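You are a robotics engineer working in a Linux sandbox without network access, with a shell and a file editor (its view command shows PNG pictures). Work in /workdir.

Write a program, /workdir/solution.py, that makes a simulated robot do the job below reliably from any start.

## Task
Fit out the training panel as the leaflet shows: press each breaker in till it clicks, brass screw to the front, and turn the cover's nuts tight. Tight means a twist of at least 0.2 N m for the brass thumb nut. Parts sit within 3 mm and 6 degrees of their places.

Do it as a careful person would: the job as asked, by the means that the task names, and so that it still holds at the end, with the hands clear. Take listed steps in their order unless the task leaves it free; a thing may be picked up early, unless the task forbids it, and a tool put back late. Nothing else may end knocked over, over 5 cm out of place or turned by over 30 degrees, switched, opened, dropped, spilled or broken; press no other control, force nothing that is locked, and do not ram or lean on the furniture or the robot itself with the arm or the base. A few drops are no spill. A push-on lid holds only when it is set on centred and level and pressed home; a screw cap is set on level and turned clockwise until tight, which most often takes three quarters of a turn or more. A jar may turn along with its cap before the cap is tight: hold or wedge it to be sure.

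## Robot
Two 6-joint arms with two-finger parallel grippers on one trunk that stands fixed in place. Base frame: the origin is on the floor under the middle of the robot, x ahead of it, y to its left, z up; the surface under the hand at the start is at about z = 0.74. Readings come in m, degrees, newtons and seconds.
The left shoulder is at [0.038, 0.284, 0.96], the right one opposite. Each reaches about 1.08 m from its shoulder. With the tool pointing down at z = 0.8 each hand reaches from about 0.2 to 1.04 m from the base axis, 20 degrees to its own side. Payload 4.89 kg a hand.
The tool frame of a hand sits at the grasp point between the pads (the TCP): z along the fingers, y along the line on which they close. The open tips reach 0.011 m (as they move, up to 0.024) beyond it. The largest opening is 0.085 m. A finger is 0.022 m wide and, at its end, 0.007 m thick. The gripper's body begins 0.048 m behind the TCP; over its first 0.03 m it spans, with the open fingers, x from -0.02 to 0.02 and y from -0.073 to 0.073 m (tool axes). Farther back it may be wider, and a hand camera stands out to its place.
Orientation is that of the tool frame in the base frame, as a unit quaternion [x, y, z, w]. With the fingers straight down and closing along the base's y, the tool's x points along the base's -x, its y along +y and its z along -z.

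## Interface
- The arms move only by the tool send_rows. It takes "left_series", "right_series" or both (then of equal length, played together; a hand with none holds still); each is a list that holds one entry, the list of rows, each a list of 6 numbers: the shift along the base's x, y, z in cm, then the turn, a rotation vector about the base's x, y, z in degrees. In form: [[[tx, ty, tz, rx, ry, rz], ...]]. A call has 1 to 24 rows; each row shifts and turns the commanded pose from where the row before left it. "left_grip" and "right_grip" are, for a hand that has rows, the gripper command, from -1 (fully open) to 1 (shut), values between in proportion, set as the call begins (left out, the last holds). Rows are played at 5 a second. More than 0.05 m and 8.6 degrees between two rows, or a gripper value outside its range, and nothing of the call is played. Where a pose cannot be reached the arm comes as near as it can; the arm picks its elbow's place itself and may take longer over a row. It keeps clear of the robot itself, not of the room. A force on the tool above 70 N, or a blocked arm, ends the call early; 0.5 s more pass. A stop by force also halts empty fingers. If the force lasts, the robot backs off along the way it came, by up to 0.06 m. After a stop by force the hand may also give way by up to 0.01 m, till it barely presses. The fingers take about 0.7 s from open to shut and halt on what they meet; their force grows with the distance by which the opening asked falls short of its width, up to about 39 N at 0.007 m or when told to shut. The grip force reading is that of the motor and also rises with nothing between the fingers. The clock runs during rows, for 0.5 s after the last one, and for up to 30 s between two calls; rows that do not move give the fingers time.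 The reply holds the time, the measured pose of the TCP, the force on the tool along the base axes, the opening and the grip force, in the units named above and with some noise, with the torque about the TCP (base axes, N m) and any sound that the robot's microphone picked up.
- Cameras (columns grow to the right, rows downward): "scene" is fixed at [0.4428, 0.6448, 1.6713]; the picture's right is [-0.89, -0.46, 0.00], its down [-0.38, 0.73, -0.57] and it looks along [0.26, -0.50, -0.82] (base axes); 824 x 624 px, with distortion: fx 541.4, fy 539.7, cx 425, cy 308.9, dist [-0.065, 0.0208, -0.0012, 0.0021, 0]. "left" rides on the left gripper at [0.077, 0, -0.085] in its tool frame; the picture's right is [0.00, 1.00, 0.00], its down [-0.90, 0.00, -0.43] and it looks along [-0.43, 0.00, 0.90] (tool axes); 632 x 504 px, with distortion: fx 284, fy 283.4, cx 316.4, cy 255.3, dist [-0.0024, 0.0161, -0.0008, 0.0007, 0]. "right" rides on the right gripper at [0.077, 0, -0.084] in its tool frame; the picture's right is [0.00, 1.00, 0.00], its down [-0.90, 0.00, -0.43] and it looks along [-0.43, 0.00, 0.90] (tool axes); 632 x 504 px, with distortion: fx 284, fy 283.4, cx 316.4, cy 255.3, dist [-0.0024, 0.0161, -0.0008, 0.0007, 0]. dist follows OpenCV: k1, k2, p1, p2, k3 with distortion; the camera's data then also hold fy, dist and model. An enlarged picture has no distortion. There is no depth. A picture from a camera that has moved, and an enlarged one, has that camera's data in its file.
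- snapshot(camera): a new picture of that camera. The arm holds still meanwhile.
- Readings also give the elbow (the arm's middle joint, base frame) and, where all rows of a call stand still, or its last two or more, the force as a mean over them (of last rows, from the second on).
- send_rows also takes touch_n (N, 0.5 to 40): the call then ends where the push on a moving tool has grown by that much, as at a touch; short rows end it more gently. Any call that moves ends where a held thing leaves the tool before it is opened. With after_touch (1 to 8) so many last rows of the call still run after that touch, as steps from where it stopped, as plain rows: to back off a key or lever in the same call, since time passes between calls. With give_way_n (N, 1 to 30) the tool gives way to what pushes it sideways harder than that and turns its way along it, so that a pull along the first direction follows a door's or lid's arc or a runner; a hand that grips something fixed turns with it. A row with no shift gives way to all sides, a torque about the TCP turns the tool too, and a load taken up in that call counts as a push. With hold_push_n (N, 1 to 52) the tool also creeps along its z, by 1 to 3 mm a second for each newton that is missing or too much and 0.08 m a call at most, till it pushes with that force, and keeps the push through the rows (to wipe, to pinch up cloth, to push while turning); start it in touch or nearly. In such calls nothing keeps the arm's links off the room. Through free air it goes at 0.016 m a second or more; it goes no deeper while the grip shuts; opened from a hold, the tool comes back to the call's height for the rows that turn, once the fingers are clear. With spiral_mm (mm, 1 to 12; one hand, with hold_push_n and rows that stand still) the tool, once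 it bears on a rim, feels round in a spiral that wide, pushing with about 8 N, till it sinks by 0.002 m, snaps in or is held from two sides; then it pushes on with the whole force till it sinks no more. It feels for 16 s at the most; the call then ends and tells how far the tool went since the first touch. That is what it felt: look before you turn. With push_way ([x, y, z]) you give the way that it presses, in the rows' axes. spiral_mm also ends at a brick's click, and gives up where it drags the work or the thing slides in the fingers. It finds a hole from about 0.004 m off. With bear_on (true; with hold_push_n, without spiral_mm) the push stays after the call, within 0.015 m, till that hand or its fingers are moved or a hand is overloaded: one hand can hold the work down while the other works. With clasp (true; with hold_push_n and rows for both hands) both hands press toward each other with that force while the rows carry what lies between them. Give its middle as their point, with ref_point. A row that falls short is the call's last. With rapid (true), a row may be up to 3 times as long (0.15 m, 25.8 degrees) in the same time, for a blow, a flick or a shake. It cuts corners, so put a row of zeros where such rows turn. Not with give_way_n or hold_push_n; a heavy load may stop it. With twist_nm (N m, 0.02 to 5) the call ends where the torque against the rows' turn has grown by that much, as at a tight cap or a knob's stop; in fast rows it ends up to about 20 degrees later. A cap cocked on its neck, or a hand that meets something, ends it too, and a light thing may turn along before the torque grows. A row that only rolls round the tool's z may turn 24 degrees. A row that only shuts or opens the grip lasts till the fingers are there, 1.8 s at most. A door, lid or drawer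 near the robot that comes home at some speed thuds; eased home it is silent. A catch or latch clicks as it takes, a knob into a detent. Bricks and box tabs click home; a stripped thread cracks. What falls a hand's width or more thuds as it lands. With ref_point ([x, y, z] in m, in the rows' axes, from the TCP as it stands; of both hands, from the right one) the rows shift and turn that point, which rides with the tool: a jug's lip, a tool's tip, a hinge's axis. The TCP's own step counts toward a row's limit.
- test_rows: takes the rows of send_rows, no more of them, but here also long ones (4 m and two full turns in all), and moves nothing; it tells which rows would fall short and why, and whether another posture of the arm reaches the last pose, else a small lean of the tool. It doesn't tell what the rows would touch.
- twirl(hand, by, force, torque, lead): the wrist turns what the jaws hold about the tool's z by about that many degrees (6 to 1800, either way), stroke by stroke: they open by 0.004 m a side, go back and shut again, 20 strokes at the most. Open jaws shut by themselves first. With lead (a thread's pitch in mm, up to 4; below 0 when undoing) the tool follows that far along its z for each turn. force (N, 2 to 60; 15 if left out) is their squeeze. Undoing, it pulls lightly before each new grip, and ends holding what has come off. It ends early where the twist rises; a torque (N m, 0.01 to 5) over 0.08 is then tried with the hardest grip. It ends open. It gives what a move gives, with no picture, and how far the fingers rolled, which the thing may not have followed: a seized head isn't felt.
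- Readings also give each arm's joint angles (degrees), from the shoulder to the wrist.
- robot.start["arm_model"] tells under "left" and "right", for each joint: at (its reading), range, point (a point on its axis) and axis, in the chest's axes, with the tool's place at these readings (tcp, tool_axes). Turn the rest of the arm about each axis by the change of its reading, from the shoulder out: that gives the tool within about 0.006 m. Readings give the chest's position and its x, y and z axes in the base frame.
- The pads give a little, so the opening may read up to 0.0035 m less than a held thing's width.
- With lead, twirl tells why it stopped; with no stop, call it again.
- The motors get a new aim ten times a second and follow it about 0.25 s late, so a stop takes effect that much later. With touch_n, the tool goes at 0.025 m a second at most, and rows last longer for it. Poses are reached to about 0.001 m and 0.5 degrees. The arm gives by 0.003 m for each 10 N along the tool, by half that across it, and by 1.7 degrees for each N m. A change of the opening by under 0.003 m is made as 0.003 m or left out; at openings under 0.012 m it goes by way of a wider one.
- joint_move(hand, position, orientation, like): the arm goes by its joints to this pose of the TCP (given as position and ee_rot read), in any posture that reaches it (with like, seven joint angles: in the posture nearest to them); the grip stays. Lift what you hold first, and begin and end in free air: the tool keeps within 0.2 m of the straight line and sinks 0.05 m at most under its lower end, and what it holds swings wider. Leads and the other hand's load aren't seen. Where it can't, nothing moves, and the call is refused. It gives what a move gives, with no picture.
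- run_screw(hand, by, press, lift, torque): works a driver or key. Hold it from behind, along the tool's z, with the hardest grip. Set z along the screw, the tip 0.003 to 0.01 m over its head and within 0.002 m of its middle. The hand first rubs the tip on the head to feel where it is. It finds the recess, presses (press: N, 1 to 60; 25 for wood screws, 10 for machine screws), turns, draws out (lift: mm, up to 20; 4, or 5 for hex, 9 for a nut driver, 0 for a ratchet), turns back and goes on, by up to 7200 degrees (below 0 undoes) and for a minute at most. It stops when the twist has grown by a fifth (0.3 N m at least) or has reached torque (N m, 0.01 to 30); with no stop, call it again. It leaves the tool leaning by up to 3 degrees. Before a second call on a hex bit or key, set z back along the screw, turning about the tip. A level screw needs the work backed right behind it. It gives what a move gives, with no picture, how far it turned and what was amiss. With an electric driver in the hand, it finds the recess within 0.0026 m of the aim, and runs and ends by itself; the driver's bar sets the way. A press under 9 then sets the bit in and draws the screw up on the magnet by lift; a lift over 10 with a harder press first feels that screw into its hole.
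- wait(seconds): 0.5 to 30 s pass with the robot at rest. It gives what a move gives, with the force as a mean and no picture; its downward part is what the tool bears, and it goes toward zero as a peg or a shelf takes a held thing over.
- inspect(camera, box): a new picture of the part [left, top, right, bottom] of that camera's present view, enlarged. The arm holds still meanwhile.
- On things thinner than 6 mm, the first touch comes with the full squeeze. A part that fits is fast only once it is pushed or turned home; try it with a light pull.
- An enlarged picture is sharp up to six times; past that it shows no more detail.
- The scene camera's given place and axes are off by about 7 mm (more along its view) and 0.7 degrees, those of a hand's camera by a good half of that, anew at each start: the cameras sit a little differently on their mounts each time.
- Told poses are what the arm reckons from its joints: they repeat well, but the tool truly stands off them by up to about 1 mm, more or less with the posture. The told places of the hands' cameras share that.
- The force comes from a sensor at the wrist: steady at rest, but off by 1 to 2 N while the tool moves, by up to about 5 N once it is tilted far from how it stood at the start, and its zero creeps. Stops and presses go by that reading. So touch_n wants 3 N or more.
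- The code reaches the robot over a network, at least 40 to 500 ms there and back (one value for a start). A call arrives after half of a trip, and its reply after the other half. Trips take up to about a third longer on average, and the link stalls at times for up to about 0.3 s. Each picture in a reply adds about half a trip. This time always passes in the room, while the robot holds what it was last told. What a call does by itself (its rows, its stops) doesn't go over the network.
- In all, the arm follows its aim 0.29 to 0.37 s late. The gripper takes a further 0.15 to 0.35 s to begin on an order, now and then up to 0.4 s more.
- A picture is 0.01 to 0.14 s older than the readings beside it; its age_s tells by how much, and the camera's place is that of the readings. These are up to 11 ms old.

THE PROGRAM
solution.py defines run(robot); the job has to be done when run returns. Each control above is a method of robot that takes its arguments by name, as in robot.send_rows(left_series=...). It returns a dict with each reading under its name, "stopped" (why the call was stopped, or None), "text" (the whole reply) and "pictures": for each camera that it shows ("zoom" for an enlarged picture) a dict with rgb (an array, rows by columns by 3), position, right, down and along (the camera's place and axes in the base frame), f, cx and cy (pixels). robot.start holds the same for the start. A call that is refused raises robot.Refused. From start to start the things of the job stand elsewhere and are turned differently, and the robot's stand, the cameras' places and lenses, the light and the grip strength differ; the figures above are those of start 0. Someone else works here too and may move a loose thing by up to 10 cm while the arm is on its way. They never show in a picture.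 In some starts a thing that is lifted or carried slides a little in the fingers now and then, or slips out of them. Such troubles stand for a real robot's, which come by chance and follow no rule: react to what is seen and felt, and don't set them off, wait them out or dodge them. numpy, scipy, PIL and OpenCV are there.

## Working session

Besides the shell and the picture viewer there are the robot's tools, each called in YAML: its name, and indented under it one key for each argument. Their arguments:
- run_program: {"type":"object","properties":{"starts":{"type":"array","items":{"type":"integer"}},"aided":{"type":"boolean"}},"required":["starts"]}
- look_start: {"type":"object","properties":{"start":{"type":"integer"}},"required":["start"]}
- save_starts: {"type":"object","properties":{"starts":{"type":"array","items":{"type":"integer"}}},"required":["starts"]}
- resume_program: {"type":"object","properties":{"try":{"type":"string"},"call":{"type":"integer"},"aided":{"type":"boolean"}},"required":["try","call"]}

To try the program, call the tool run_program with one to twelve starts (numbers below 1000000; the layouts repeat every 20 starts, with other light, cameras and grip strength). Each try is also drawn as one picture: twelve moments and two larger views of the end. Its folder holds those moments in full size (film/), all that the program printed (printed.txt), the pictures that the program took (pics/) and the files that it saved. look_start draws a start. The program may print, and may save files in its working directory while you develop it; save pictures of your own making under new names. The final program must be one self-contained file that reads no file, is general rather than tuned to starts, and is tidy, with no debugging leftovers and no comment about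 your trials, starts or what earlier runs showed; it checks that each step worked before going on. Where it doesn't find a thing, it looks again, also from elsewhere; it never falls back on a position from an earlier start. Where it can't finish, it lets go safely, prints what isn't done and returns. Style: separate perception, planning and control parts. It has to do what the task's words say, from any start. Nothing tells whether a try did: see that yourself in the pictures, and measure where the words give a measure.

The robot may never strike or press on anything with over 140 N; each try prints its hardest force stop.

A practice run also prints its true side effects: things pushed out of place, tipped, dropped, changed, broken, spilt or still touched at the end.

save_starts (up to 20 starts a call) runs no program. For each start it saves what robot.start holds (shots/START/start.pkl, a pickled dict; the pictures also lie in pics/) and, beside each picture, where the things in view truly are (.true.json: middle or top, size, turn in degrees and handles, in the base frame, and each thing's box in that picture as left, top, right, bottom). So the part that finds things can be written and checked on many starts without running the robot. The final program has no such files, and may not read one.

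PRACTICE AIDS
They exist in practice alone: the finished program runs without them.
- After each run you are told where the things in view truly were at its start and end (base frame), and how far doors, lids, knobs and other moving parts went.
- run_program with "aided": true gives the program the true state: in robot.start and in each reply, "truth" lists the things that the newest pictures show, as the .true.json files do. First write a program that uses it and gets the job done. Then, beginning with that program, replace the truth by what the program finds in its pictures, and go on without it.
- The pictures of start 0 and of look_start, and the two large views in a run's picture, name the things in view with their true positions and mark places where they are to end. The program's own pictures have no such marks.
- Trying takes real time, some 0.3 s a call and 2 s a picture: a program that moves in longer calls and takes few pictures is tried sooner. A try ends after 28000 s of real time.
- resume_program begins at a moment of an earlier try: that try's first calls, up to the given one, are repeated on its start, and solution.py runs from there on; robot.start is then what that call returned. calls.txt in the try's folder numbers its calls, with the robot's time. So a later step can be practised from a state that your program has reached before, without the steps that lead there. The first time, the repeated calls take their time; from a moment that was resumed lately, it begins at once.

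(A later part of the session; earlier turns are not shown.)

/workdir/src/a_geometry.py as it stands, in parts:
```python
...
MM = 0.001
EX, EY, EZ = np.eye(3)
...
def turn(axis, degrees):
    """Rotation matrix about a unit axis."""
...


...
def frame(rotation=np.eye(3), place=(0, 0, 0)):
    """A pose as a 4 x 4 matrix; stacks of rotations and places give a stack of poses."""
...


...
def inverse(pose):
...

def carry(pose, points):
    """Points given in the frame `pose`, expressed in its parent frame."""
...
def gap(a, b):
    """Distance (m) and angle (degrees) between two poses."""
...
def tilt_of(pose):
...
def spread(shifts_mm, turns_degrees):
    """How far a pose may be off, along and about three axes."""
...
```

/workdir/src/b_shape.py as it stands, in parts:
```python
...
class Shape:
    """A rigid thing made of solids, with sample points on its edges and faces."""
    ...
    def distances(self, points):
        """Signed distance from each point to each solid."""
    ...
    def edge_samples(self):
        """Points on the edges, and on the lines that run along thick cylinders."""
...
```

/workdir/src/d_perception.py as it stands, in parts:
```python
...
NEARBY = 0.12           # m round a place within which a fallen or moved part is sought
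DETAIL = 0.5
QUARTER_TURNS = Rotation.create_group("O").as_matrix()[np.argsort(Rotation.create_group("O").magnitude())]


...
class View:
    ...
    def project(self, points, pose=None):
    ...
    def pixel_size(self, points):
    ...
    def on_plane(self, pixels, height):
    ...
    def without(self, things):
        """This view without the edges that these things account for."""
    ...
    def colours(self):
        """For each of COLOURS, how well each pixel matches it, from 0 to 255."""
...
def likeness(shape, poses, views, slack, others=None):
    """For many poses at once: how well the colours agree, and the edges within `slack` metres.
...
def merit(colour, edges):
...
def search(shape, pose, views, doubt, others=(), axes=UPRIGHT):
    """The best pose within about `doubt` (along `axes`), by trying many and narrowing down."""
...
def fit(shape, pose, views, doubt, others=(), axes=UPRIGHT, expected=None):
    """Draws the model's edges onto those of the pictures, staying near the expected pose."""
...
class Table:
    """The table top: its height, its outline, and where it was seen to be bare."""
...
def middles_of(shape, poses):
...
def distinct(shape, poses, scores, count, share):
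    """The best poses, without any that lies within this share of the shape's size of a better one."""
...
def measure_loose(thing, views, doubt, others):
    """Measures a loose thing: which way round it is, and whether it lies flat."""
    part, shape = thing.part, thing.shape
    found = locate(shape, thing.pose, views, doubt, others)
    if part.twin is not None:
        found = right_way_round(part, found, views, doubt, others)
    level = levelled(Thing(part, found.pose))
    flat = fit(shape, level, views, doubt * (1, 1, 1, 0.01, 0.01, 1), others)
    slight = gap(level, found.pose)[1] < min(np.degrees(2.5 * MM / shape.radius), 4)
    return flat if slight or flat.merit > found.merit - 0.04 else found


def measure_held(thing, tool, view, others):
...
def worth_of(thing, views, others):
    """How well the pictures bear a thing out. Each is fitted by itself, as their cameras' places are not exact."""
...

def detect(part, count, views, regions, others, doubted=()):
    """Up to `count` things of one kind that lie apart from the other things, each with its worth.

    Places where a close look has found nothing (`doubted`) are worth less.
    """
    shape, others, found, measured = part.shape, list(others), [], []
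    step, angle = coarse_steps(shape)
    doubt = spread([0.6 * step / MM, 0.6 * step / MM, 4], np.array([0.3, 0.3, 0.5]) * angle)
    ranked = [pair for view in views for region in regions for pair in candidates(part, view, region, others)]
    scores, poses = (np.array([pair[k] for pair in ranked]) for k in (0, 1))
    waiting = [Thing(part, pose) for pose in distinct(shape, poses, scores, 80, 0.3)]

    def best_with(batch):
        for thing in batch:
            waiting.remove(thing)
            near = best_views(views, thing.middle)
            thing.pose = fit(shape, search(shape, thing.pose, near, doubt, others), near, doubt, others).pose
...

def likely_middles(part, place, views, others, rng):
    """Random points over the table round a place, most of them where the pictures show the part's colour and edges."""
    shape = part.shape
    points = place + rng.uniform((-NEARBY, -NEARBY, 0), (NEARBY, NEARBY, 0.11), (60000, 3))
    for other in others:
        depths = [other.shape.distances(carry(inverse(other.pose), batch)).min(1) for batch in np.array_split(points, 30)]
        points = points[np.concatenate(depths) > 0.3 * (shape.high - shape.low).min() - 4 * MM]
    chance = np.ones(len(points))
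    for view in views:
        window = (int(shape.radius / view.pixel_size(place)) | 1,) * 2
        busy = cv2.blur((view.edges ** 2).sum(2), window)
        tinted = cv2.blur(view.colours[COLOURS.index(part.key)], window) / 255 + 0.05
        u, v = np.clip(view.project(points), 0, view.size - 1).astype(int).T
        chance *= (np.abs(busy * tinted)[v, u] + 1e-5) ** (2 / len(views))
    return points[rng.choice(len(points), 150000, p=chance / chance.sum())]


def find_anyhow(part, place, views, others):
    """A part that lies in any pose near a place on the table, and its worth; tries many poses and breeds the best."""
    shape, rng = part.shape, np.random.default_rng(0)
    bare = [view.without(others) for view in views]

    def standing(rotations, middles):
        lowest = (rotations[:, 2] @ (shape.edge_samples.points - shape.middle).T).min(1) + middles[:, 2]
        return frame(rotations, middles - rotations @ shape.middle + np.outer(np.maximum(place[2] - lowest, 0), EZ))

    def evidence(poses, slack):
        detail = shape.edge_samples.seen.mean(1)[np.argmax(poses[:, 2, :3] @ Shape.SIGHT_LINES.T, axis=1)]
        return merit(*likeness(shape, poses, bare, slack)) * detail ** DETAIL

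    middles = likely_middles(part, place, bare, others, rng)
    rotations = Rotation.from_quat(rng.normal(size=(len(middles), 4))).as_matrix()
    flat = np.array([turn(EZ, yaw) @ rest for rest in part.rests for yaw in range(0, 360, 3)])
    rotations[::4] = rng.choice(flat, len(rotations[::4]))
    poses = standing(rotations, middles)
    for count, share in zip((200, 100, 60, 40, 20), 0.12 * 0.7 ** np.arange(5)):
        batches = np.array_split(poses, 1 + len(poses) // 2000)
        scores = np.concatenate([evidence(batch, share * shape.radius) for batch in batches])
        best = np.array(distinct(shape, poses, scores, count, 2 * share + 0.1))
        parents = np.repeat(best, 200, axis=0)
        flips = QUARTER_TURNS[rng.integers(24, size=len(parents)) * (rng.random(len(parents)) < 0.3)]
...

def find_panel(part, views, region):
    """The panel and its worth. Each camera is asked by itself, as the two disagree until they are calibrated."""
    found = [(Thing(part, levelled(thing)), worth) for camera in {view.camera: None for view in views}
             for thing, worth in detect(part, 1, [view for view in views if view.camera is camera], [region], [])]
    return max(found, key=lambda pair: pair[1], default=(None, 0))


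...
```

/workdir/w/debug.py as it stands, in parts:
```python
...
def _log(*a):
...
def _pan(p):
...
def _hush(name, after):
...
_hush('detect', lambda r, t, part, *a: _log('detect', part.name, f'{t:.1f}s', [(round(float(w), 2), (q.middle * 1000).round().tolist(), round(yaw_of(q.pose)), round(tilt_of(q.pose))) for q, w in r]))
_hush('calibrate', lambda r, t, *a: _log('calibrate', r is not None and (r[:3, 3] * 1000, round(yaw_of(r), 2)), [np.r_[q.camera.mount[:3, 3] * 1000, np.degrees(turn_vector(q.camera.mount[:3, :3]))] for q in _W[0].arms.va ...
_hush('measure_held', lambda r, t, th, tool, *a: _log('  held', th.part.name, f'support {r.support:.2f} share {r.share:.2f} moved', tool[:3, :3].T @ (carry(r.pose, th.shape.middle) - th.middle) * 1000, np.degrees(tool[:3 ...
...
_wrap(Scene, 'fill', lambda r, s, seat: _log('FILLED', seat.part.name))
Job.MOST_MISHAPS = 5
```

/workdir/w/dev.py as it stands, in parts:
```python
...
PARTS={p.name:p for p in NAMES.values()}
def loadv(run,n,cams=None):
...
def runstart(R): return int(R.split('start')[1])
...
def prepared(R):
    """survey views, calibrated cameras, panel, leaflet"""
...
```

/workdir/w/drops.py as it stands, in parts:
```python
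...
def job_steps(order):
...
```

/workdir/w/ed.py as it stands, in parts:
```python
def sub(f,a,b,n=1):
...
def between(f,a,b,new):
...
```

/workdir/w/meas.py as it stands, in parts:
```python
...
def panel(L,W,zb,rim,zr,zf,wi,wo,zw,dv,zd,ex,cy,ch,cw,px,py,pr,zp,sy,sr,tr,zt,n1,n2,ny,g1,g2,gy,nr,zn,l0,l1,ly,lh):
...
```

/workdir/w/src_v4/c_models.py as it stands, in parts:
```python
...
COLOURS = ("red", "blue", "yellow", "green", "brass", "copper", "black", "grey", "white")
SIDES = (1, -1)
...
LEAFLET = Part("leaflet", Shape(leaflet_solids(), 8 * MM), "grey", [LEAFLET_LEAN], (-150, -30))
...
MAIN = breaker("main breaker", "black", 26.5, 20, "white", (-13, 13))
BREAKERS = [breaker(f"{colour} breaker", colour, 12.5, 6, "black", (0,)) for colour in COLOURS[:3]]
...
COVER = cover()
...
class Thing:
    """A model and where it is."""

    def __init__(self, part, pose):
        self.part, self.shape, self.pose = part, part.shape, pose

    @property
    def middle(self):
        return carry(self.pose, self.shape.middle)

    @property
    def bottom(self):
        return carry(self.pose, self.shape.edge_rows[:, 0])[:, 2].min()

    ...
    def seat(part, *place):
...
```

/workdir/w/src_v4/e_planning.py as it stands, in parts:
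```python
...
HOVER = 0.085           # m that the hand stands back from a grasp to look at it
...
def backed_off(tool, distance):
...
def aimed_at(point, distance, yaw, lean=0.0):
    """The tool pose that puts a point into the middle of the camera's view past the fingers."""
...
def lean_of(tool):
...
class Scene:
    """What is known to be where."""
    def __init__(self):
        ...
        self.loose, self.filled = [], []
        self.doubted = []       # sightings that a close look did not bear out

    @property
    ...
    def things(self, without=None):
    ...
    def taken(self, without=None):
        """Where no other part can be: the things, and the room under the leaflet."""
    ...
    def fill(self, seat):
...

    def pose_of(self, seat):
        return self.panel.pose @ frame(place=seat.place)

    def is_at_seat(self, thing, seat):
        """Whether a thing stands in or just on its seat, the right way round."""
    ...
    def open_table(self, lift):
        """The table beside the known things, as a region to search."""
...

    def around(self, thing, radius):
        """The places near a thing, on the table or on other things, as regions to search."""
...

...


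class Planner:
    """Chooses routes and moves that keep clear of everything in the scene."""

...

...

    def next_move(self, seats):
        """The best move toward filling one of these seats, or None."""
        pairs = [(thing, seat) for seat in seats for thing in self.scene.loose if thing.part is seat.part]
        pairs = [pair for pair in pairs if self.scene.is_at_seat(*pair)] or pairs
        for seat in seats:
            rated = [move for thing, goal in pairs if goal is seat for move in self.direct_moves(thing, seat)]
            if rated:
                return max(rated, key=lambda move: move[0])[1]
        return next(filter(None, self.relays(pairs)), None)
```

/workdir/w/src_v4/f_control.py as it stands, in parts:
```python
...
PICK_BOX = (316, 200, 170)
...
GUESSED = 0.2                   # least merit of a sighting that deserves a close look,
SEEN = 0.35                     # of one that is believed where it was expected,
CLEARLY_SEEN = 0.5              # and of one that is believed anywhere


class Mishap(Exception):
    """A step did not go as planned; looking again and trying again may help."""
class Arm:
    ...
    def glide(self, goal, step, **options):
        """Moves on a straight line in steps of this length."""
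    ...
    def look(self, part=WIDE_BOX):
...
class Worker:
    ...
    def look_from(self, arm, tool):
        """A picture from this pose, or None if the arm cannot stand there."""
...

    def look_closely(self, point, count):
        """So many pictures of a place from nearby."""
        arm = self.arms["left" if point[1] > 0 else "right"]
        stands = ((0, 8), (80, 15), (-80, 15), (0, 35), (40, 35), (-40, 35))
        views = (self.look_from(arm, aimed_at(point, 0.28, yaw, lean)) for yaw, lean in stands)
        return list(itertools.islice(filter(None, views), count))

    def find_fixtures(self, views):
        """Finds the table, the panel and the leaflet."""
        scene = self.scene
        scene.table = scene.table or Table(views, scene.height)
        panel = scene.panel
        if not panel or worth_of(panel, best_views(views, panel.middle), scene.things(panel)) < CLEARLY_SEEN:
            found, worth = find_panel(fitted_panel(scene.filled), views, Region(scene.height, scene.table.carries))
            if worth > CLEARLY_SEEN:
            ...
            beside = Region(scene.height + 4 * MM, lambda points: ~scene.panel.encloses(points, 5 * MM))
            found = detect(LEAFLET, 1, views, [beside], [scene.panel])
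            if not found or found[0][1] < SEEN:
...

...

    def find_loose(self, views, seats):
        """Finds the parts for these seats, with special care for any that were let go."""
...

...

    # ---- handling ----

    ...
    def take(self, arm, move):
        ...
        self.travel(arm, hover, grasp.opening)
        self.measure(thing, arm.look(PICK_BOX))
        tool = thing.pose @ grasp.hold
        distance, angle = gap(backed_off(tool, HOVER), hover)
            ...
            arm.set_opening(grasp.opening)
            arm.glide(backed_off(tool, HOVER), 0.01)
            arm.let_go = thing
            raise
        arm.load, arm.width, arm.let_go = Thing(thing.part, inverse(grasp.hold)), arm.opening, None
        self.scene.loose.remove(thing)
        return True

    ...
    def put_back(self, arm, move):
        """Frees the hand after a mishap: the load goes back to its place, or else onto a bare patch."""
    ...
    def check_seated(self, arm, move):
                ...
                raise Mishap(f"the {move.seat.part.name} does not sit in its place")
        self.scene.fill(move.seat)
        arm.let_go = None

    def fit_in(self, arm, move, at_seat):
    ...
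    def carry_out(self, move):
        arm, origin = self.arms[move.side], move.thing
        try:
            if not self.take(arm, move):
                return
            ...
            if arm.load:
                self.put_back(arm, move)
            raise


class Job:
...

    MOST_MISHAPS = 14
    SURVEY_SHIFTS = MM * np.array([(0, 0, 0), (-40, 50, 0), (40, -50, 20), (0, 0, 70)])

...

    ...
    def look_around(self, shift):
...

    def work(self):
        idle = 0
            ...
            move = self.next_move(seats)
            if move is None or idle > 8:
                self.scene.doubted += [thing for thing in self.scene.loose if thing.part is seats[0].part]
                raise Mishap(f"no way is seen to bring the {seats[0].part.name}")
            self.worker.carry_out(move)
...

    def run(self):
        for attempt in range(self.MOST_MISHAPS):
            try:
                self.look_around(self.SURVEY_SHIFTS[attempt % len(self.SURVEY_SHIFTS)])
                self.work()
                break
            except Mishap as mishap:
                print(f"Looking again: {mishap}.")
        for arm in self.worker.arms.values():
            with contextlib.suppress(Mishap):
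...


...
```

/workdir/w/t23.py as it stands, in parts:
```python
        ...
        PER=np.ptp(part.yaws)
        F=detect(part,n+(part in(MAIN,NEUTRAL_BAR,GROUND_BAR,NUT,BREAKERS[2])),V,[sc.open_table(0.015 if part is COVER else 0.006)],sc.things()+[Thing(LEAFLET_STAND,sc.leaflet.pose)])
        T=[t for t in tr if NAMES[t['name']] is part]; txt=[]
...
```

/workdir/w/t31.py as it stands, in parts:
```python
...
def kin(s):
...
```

```bash
cd /workdir/w && python3 - <<'E'
from ed import *
# ---- perception
sub('d','''DETAIL = 0.5
QUARTER_TURNS = Rotation.create_group("O").as_matrix()[np.argsort(Rotation.create_group("O").magnitude())]
''','''QUARTER_TURNS = Rotation.create_group("O").as_matrix()
''')
between('d','def likely_middles(','def find_panel(','''def likely_middles(part, place, views, others, rng):
    """Random points over a place on the table, most of them where the pictures show edges and the part's colour."""
    points = place + rng.uniform((-NEARBY, -NEARBY, 0), (NEARBY, NEARBY, 0.11), (60000, 3))
    for other in others:
        batches = np.array_split(carry(inverse(other.pose), points), 30)
        points = points[np.concatenate([other.shape.distances(batch).min(1) for batch in batches]) > -4 * MM]
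    chance = np.ones(len(points))
    for view in views:
        window = (int(part.shape.radius / view.pixel_size(place)) | 1,) * 2
        busy = cv2.blur((view.edges ** 2).sum(2), window)
        tinted = cv2.blur(view.colours[COLOURS.index(part.key)], window) / 255 + 0.05
        u, v = np.clip(view.project(points), 0, view.size - 1).astype(int).T
        chance *= (np.abs(busy * tinted)[v, u] + 1e-5) ** (2 / len(views))
    return points[rng.choice(len(points), 150000, p=chance / chance.sum())]


def evidence(shape, poses, views, slack):
    """The merits of poses, less for those that show little detail from above, as these fit almost anything."""
    detail = shape.edge_samples.seen.mean(1)[np.argmax(poses[:, 2, :3] @ Shape.SIGHT_LINES.T, axis=1)]
    batches = np.array_split(poses, 1 + len(poses) // 2000)
    return np.concatenate([merit(*likeness(shape, batch, views, slack)) for batch in batches]) * np.sqrt(detail)


def likely_poses(part, place, views, others):
    """The best poses of a part that may lie anyhow near a place on the table, bred from many random ones."""
    shape, rng = part.shape, np.random.default_rng(0)

    def above_table(rotations, middles):
        lowest = (rotations[:, 2] @ (shape.edge_samples.points - shape.middle).T).min(1) + middles[:, 2]
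        return frame(rotations, middles - rotations @ shape.middle + np.outer(np.maximum(place[2] - lowest, 0), EZ))

    middles = likely_middles(part, place, views, others, rng)
    rotations = Rotation.from_quat(rng.normal(size=(len(middles), 4))).as_matrix()
    resting = np.array([turn(EZ, yaw) @ rest for rest in part.rests for yaw in range(0, 360, 3)])
    rotations[::4] = rng.choice(resting, len(rotations[::4]))
    poses = above_table(rotations, middles)
    for count, share in zip((200, 100, 60, 40, 20), 0.12 * 0.7 ** np.arange(5)):
        best = distinct(shape, poses, evidence(shape, poses, views, share * shape.radius), count, 2 * share + 0.1)
        parents = np.repeat(best, 200, axis=0)
        shifts, turns = rng.normal(size=(2, len(parents), 3)) * share
        rotations = Rotation.from_rotvec(1.3 * turns).as_matrix() @ parents[:, :3, :3]
        rotations[::3] = rotations[::3] @ rng.choice(QUARTER_TURNS, len(rotations[::3]))
        poses = np.r_[best, above_table(rotations, middles_of(shape, parents) + 0.8 * shape.radius * shifts)]
    return best


def could_rest(thing, height, others):
    """Whether a thing lies on the table, on a board or on another thing, and not within any."""
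    clearance, above = thing.clearance(others, 0.01), thing.bottom - height
    return clearance > -5.5 * MM and above > -4 * MM and (above < 0.022 or clearance < 4 * MM)


def find_anyhow(part, place, views, others):
    """A part that lies in any pose near a place on the table, and its worth."""
    shape, rated = part.shape, []
    bare = [view.without(others) for view in views]
    for pose in likely_poses(part, place, bare, others):
        thing = Thing(part, fit(shape, search(shape, pose, bare, spread(2, 3), others), views, spread(3, 3), others).pose)
        if could_rest(thing, place[2], others):
            rated.append((worth_of(thing, views, others) * evidence(shape, thing.pose[None], bare, 1.2 * MM)[0], thing))
    if not rated:
        return None, 0
    _, thing = max(rated, key=lambda pair: pair[0])
    thing.pose = measure_loose(thing, views, spread(1.5, 1.5), others).pose
    return thing, worth_of(thing, views, others)


''')
sub('d','''    flat = fit(shape, level, views, doubt * (1, 1, 1, 0.01, 0.01, 1), others)
    slight = gap(level, found.pose)[1] < min(np.degrees(2.5 * MM / shape.radius), 4)
    return flat if slight or flat.merit > found.merit - 0.04 else found
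''','''    flat = fit(shape, level, views, doubt * (1, 1, 1, 0.01, 0.01, 1), others)
    lean = gap(level, found.pose)[1]
    slight = lean < min(np.degrees(2.5 * MM / shape.radius), 4)
    return flat if slight or (lean < 12 and flat.merit > found.merit - 0.04) else found
''')
sub('d','def detect(part, count, views, regions, others, doubted=()):','def detect(part, count, views, region, others, doubted=()):')
sub('d','for view in views for region in regions for pair','for view in views for pair')
sub('d','if view.camera is camera], [region], [])]','if view.camera is camera], region, [])]')
# ---- models
sub('c','''    """A model and where it is."""

    def __init__(self, part, pose):
        self.part, self.shape, self.pose = part, part.shape, pose
''','''    """A model and where it is."""

    def __init__(self, part, pose):
        self.part, self.shape, self.pose = part, part.shape, pose
        self.checks = 0         # how often it was made out from several sides
''')
# ---- planning
sub('e','''        self.doubted = []       # sightings that a close look did not bear out
''','''        self.strays = []        # parts that went astray, as they were last known
        self.doubted = []       # sightings that a close look did not bear out
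''')
between('e','    def around(self','class Planner:','''    def is_on_panel(self, thing):
        return thing.clearance([self.panel], 3 * MM) < 3 * MM

''' + '\n')
sub('e','''        pairs = [(thing, seat) for seat in seats for thing in self.scene.loose if thing.part is seat.part]
        pairs = [pair for pair in pairs if self.scene.is_at_seat(*pair)] or pairs
''','''        scene = self.scene
        pairs = [(thing, seat) for seat in seats for thing in scene.loose if thing.part is seat.part]
        pairs = ([pair for pair in pairs if scene.is_at_seat(*pair)]
                 or [pair for pair in pairs if scene.is_on_panel(pair[0])] or pairs)
''')
sub('e','''"""The best move toward filling one of these seats, or None."""''','''"""The best move toward filling one of these seats, or None. What lies on the panel comes first."""''')
# ---- control
between('f','    def look_closely(','    def find_fixtures(','''    def look_closely(self, point, count):
        """So many pictures of a place from nearby, from different sides."""
        arm = self.arms["left" if point[1] > 0 else "right"]
        stands = ((0, 5), (80, 22), (0, 32), (-80, 22), (40, 35), (-40, 35), (130, 15), (-130, 15), (0, 50))
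        views = (self.look_from(arm, aimed_at(point, 0.28, yaw, lean)) for yaw, lean in stands)
        return list(itertools.islice(filter(None, views), count))

''')
sub('f','detect(LEAFLET, 1, views, [beside], [scene.panel])','detect(LEAFLET, 1, views, beside, [scene.panel])')
between('f','    def find_loose(','    # ---- handling ----','''    def seek(self, part, near):
        """Looks round a place from several sides for a part in any pose; notes and gives it if it is there."""
        scene = self.scene
        place = np.r_[near[:2], scene.height]
        views = self.look_closely(place + 0.03 * EZ, 4)
        thing, worth = find_anyhow(part, place, views, scene.taken()) if len(views) > 1 else (None, 0)
        if worth < CLEARLY_SEEN:
            return None
        thing.checks = 1
        scene.loose.append(thing)
        return thing

    def find_again(self, thing):
        """Seeks a thing that may have been moved, or that may lie otherwise than it seemed."""
        self.scene.loose.remove(thing)
        found = self.seek(thing.part, thing.middle)
        if not found:
            self.scene.doubted.append(thing)
            raise Mishap(f"the {thing.part.name} is not where it was")
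        found.checks += thing.checks

    def find_loose(self, views, seats):
        """Finds the parts for these seats: strays first, then those on the table, then the rest by any clue."""
        scene = self.scene

        def missing(part):
            return max(0, sum(seat.part is part for seat in seats) - sum(thing.part is part for thing in scene.loose))

        scene.loose = list(filter(None, [self.seek(stray.part, stray.middle) for stray in scene.strays]))
        hints = []
        for part in filter(missing, PARTS):
            region = scene.open_table(0.015 if part is COVER else 0.006)
            found = detect(part, missing(part), views, region, scene.taken(), scene.doubted)
            scene.loose += [thing for thing, worth in found if worth > CLEARLY_SEEN]
            hints += [thing for thing, worth in found if GUESSED < worth <= CLEARLY_SEEN]
        for part in PARTS:
            clues = [thing.middle for thing in hints + scene.strays if thing.part is part]
            for clue in clues + [carry(scene.panel.pose, 0.085 * end * EX) for end in SIDES]:
                if missing(part):
                    self.seek(part, clue)
        scene.strays = [thing for thing in scene.strays if missing(thing.part)]
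        scene.doubted += [thing for thing in hints if missing(thing.part)]

    def measure(self, thing, view):
        """Measures a loose thing and its neighbours from nearby; tells whether it is plainly where it was."""
        scene = self.scene
        found = measure_loose(thing, [view], spread(2, 1.5) if thing.checks else spread(4, 3), scene.things(thing))
        if found.merit * min(1, found.share / 0.3) < PLAIN - 0.16 * thing.checks:
            return False
        thing.pose = found.pose
        for other in scene.loose:
            if other is not thing and not other.checks and np.linalg.norm(other.middle - thing.middle) < NEARBY:
                found = measure_loose(other, [view], spread(3, 2), scene.things(other))
                if found.merit > CLEARLY_SEEN + 0.1 and found.share > 0.5:
                    other.pose = found.pose
        return True

''')
sub('f','''CLEARLY_SEEN = 0.5              # and of one that is believed anywhere
''','''CLEARLY_SEEN = 0.5              # of one that is believed anywhere,
PLAIN = 0.67                    # and of one that leaves no doubt in a single picture
''')
sub('f','''        self.measure(thing, arm.look(PICK_BOX))
''','''        if not self.measure(thing, arm.look(PICK_BOX)):
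            self.find_again(thing)
            return False
''')
sub('f','''            arm.glide(backed_off(tool, HOVER), 0.01)
            arm.let_go = thing
            raise
        arm.load, arm.width, arm.let_go = Thing(thing.part, inverse(grasp.hold)), arm.opening, None
''','''            arm.glide(backed_off(tool, HOVER), 0.01)
            raise
        arm.load, arm.width = Thing(thing.part, inverse(grasp.hold)), arm.opening
''')
sub('f','''        self.scene.fill(move.seat)
        arm.let_go = None
''','''        self.scene.fill(move.seat)
''')
sub('f','''        arm, origin = self.arms[move.side], move.thing
        try:''','''        arm, origin = self.arms[move.side], move.thing
        arm.let_go = None
        try:''')
sub('f','''                self.put_back(arm, move)
            raise
''','''                self.put_back(arm, move)
            self.scene.lose(arm.let_go or origin)
            raise
''')
sub('e','''    def pose_of(self, seat):''','''    def lose(self, thing):
        self.loose = [other for other in self.loose if other is not thing]
        self.strays.append(thing)

    def pose_of(self, seat):''')
between('f','    def next_move(self, seats):','    def work(self):','''    def next_move(self, seats):
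        """Plans a move; where none is found, measures the parts from several sides and plans once more."""
        move = self.worker.planner.next_move(seats)
        if move is None:
            for thing in list(self.scene.loose):
                if not thing.checks and any(thing.part is seat.part for seat in seats):
                    self.worker.find_again(thing)
            move = self.worker.planner.next_move(seats)
        return move

''')
sub('f','''            if move is None or idle > 8:
                self.scene.doubted += [thing for thing in self.scene.loose if thing.part is seats[0].part]
''','''            if move is None or idle > 12:
''')
sub('f','''    MOST_MISHAPS = 14
''','''    MOST_MISHAPS = 9        # in a row, with no part fitted between them
''')
sub('f','''        for attempt in range(self.MOST_MISHAPS):
            try:
                self.look_around(self.SURVEY_SHIFTS[attempt % len(self.SURVEY_SHIFTS)])
                self.work()
                break
            except Mishap as mishap:
                print(f"Looking again: {mishap}.")
''','''        mishaps = 0
        while mishaps < self.MOST_MISHAPS:
            filled = len(self.scene.filled)
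            try:
                self.look_around(self.SURVEY_SHIFTS[mishaps % len(self.SURVEY_SHIFTS)])
                self.work()
                break
            except Mishap as mishap:
                print(f"Looking again: {mishap}.")
            mishaps = 0 if len(self.scene.filled) > filled else mishaps + 1
''')
sub('w/debug.py',"_hush('calibrate'","""_hush('find_anyhow', lambda r, t, part, place, views, *a: _log('anyhow', part.name, f'{t:.0f}s', place * 1000, [v.number for v in views], r[0] and (round(float(r[1]), 2), r[0].middle * 1000, 'panel', _pan(r[0].middle), 'tilt', round(tilt_of(r[0].pose)))))
_hush('calibrate'""")
sub('w/debug.py',"Job.MOST_MISHAPS = 5","Job.MOST_MISHAPS = 4")
for f in ('w/t23.py',): sub(f,"[sc.open_table(0.015 if part is COVER else 0.006)]","sc.open_table(0.015 if part is COVER else 0.006)")
E
cat t31.py; cat > t40.py <<'E'
from dev import *
from t31 import kin
# plan for the real strays
for R,ns,part,k in (('013_start43',(50,51),BREAKERS[1],3),('013_start47',(53,54),MAIN,1),('013_start52',(80,81),BREAKERS[1],3)):
    V=[loadv(R,n) for n in ns]; S,cams,P,L=prepared(R); sc=Scene(); sc.panel,sc.leaflet,*sc.loose=V[0].things; sc.table=Table(S,P.pose[2,3])
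    point=V[0].on_plane(np.array([[316,252.]]),0.76)[0]; point[2]=sc.height; t=time.time()
    th,w=find_anyhow(part,point,V,sc.taken()); sc.loose.append(th); print(R,w,th.middle,tilt_of(th.pose),sc.is_on_panel(th),time.time()-t)
    pl=Planner(sc,kin(runstart(R))); steps=job_steps([BREAKERS[i] for i in (0,1,2,1,0,0,2,1)])
    for _ in range(4):
        t=time.time(); m=pl.next_move(steps[k])
        print('   ',m and (m.side,m.thing.part.name,'tilt',round(tilt_of(m.thing.pose)),'grip',m.grasp.grip.width,'lean',round(lean_of(m.thing.pose@m.grasp.hold)),'seat' if m.seat else ('relay',m.target[:3,3],round(tilt_of(m.target)))),round(time.time()-t))
        if not m or m.seat: break
        m.thing.pose=m.target; sc.loose=[q for q in sc.loose if q.part is not part or q is th]
E
OMP_NUM_THREADS=1 python3 t40.py
```

```text
from dev import *
def kin(s):
    st=pickle.load(open(f'/workdir/shots/{s%20}/start.pkl','rb')); chest=frame_from_axes(st['chest axes'],st['chest position'])
    return {s:Kinematics(st['arm_model'][s],chest) for s in('left','right')}
if __name__=='__main__':
    K=kin(24); v=loadv('012_start24',70); P=v.things[0]; g=[t for t in v.things if t.part is GROUND_BAR][0]
    sc=Scene(); sc.panel,sc.leaflet,*sc.loose=v.things; S,*_=prepared('012_start24'); sc.table=Table(S,0.74); pl=Planner(sc,K)
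    g.pose=levelled(g); seat=job_steps(BREAKERS*3)[0][1]
    m=next(filter(None,pl.relays([(g,seat)]))); print(m.side,m.target[:3,3])
    tool=raised(m.target@m.grasp.hold,0.1); j=K[m.side].solve(tool); print(tool,j); print(K[m.side].forward(j)[1]); print(K[m.side].link_points(j)[-4:])
    v=loadv('012_start20',51); g=[t for t in v.things if t.part is MAIN][0]; K=kin(20)
    p=raised(g.pose@[q for q in grasps(MAIN) if q.fitting and abs(yaw_of(g.pose@q.hold@inverse(v.tool)))<20][0].hold,0.075)@frame(turn(EX,21.2)@turn(EY,16.6/3))
    print(K['right'].solve(p,slack=50),K['right'].solve(v.tool))
    st=pickle.load(open(f'/workdir/shots/0/start.pkl','rb')); print(st['arm_model']['right']['range'])
013_start43 0.7719195396846172 [0.627 0.017 0.784] 144.34278562679077 True 11.692188024520874
    ('left', 'blue breaker', 'tilt', 144, 'grip', 76, 'lean', 46, ('relay', array([ 0.46 , -0.014,  0.753]), 90)) 0
    ('left', 'red breaker', 'tilt', 0, 'grip', 42, 'lean', 0, 'seat') 0
013_start47 0.7107226776427628 [ 0.515 -0.024  0.784] 0.0005237656036758638 True 13.503975868225098
    ('right', 'main breaker', 'tilt', 0, 'grip', 42, 'lean', 0, 'seat') 0
013_start52 0.8122482047040813 [0.614 0.072 0.781] 46.51707273606693 True 11.602134943008423
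    ('right', 'blue breaker', 'tilt', 47, 'grip', 42, 'lean', 13, ('relay', array([0.46, 0.08, 0.74]), 0)) 1
    ('left', 'blue breaker', 'tilt', 0, 'grip', 42, 'lean', 0, 'seat') 0
```

```bash
cd /workdir; ls; ls w src; wc -l src/*; cat w/build.sh
```

```text
pics
runs
shots
solution.py
src
start0
w
src:
a_geometry.py
b_shape.py
c_models.py
d_perception.py
e_planning.py
f_control.py

w:
a.png
b.png
ba.py
build.sh
calibrated.txt
col.py
debug.py
dev.py
drops.py
e1.py
e2.py
e3.py
e4.py
e5.py
ed.py
inhand_011_start21.pkl
inhand_011_start26.pkl
inhand_011_start30.pkl
inhand_011_start35.pkl
k
layouts.txt
lib0.py
lib1.py
meas.py
meas2.py
meas3.py
mont.py
o.png
o0.png
o1.png
o10.png
o13.png
o14.png
o15.png
o16.png
o4.png
o5.png
o6.png
o_012_start23.png
o_012_start24.png
o_012_start25.png
o_012_start34.png
o_013_start43.png
o_013_start47.png
o_013_start52.png
par.sh
scene_0.png
scene_12.png
scene_16.png
scene_4.png
scene_8.png
show.py
src_v1
src_v2
src_v3
src_v4
surveys.txt
t1.py
t10.py
t11.py
t12.py
t13.py
t14.py
t15.py
t16.py
t17.py
t18.py
t19.py
t2.py
t20.py
t21.py
t22.py
t23.py
t24.py
t25.py
t26.py
t27.py
t28.py
t29.py
t3.py
t30.py
t31.py
t32.py
t33.py
t34.py
t35.py
t36.py
t37.py
t38.py
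t39.py
t4.py
t40.py
t5.py
t6.py
t7.py
t8.py
t9.py
  101 src/a_geometry.py
  164 src/b_shape.py
  177 src/c_models.py
  581 src/d_perception.py
  341 src/e_planning.py
  564 src/f_control.py
 1928 total
#!/bin/bash
cd /workdir
cat src/*.py > solution.py
for f in "$@"; do cat w/$f.py >> solution.py; done
python3 -m pyflakes solution.py 2>/dev/null; python3 -c "import ast;ast.parse(open('solution.py').read())"; wc -l solution.py
```

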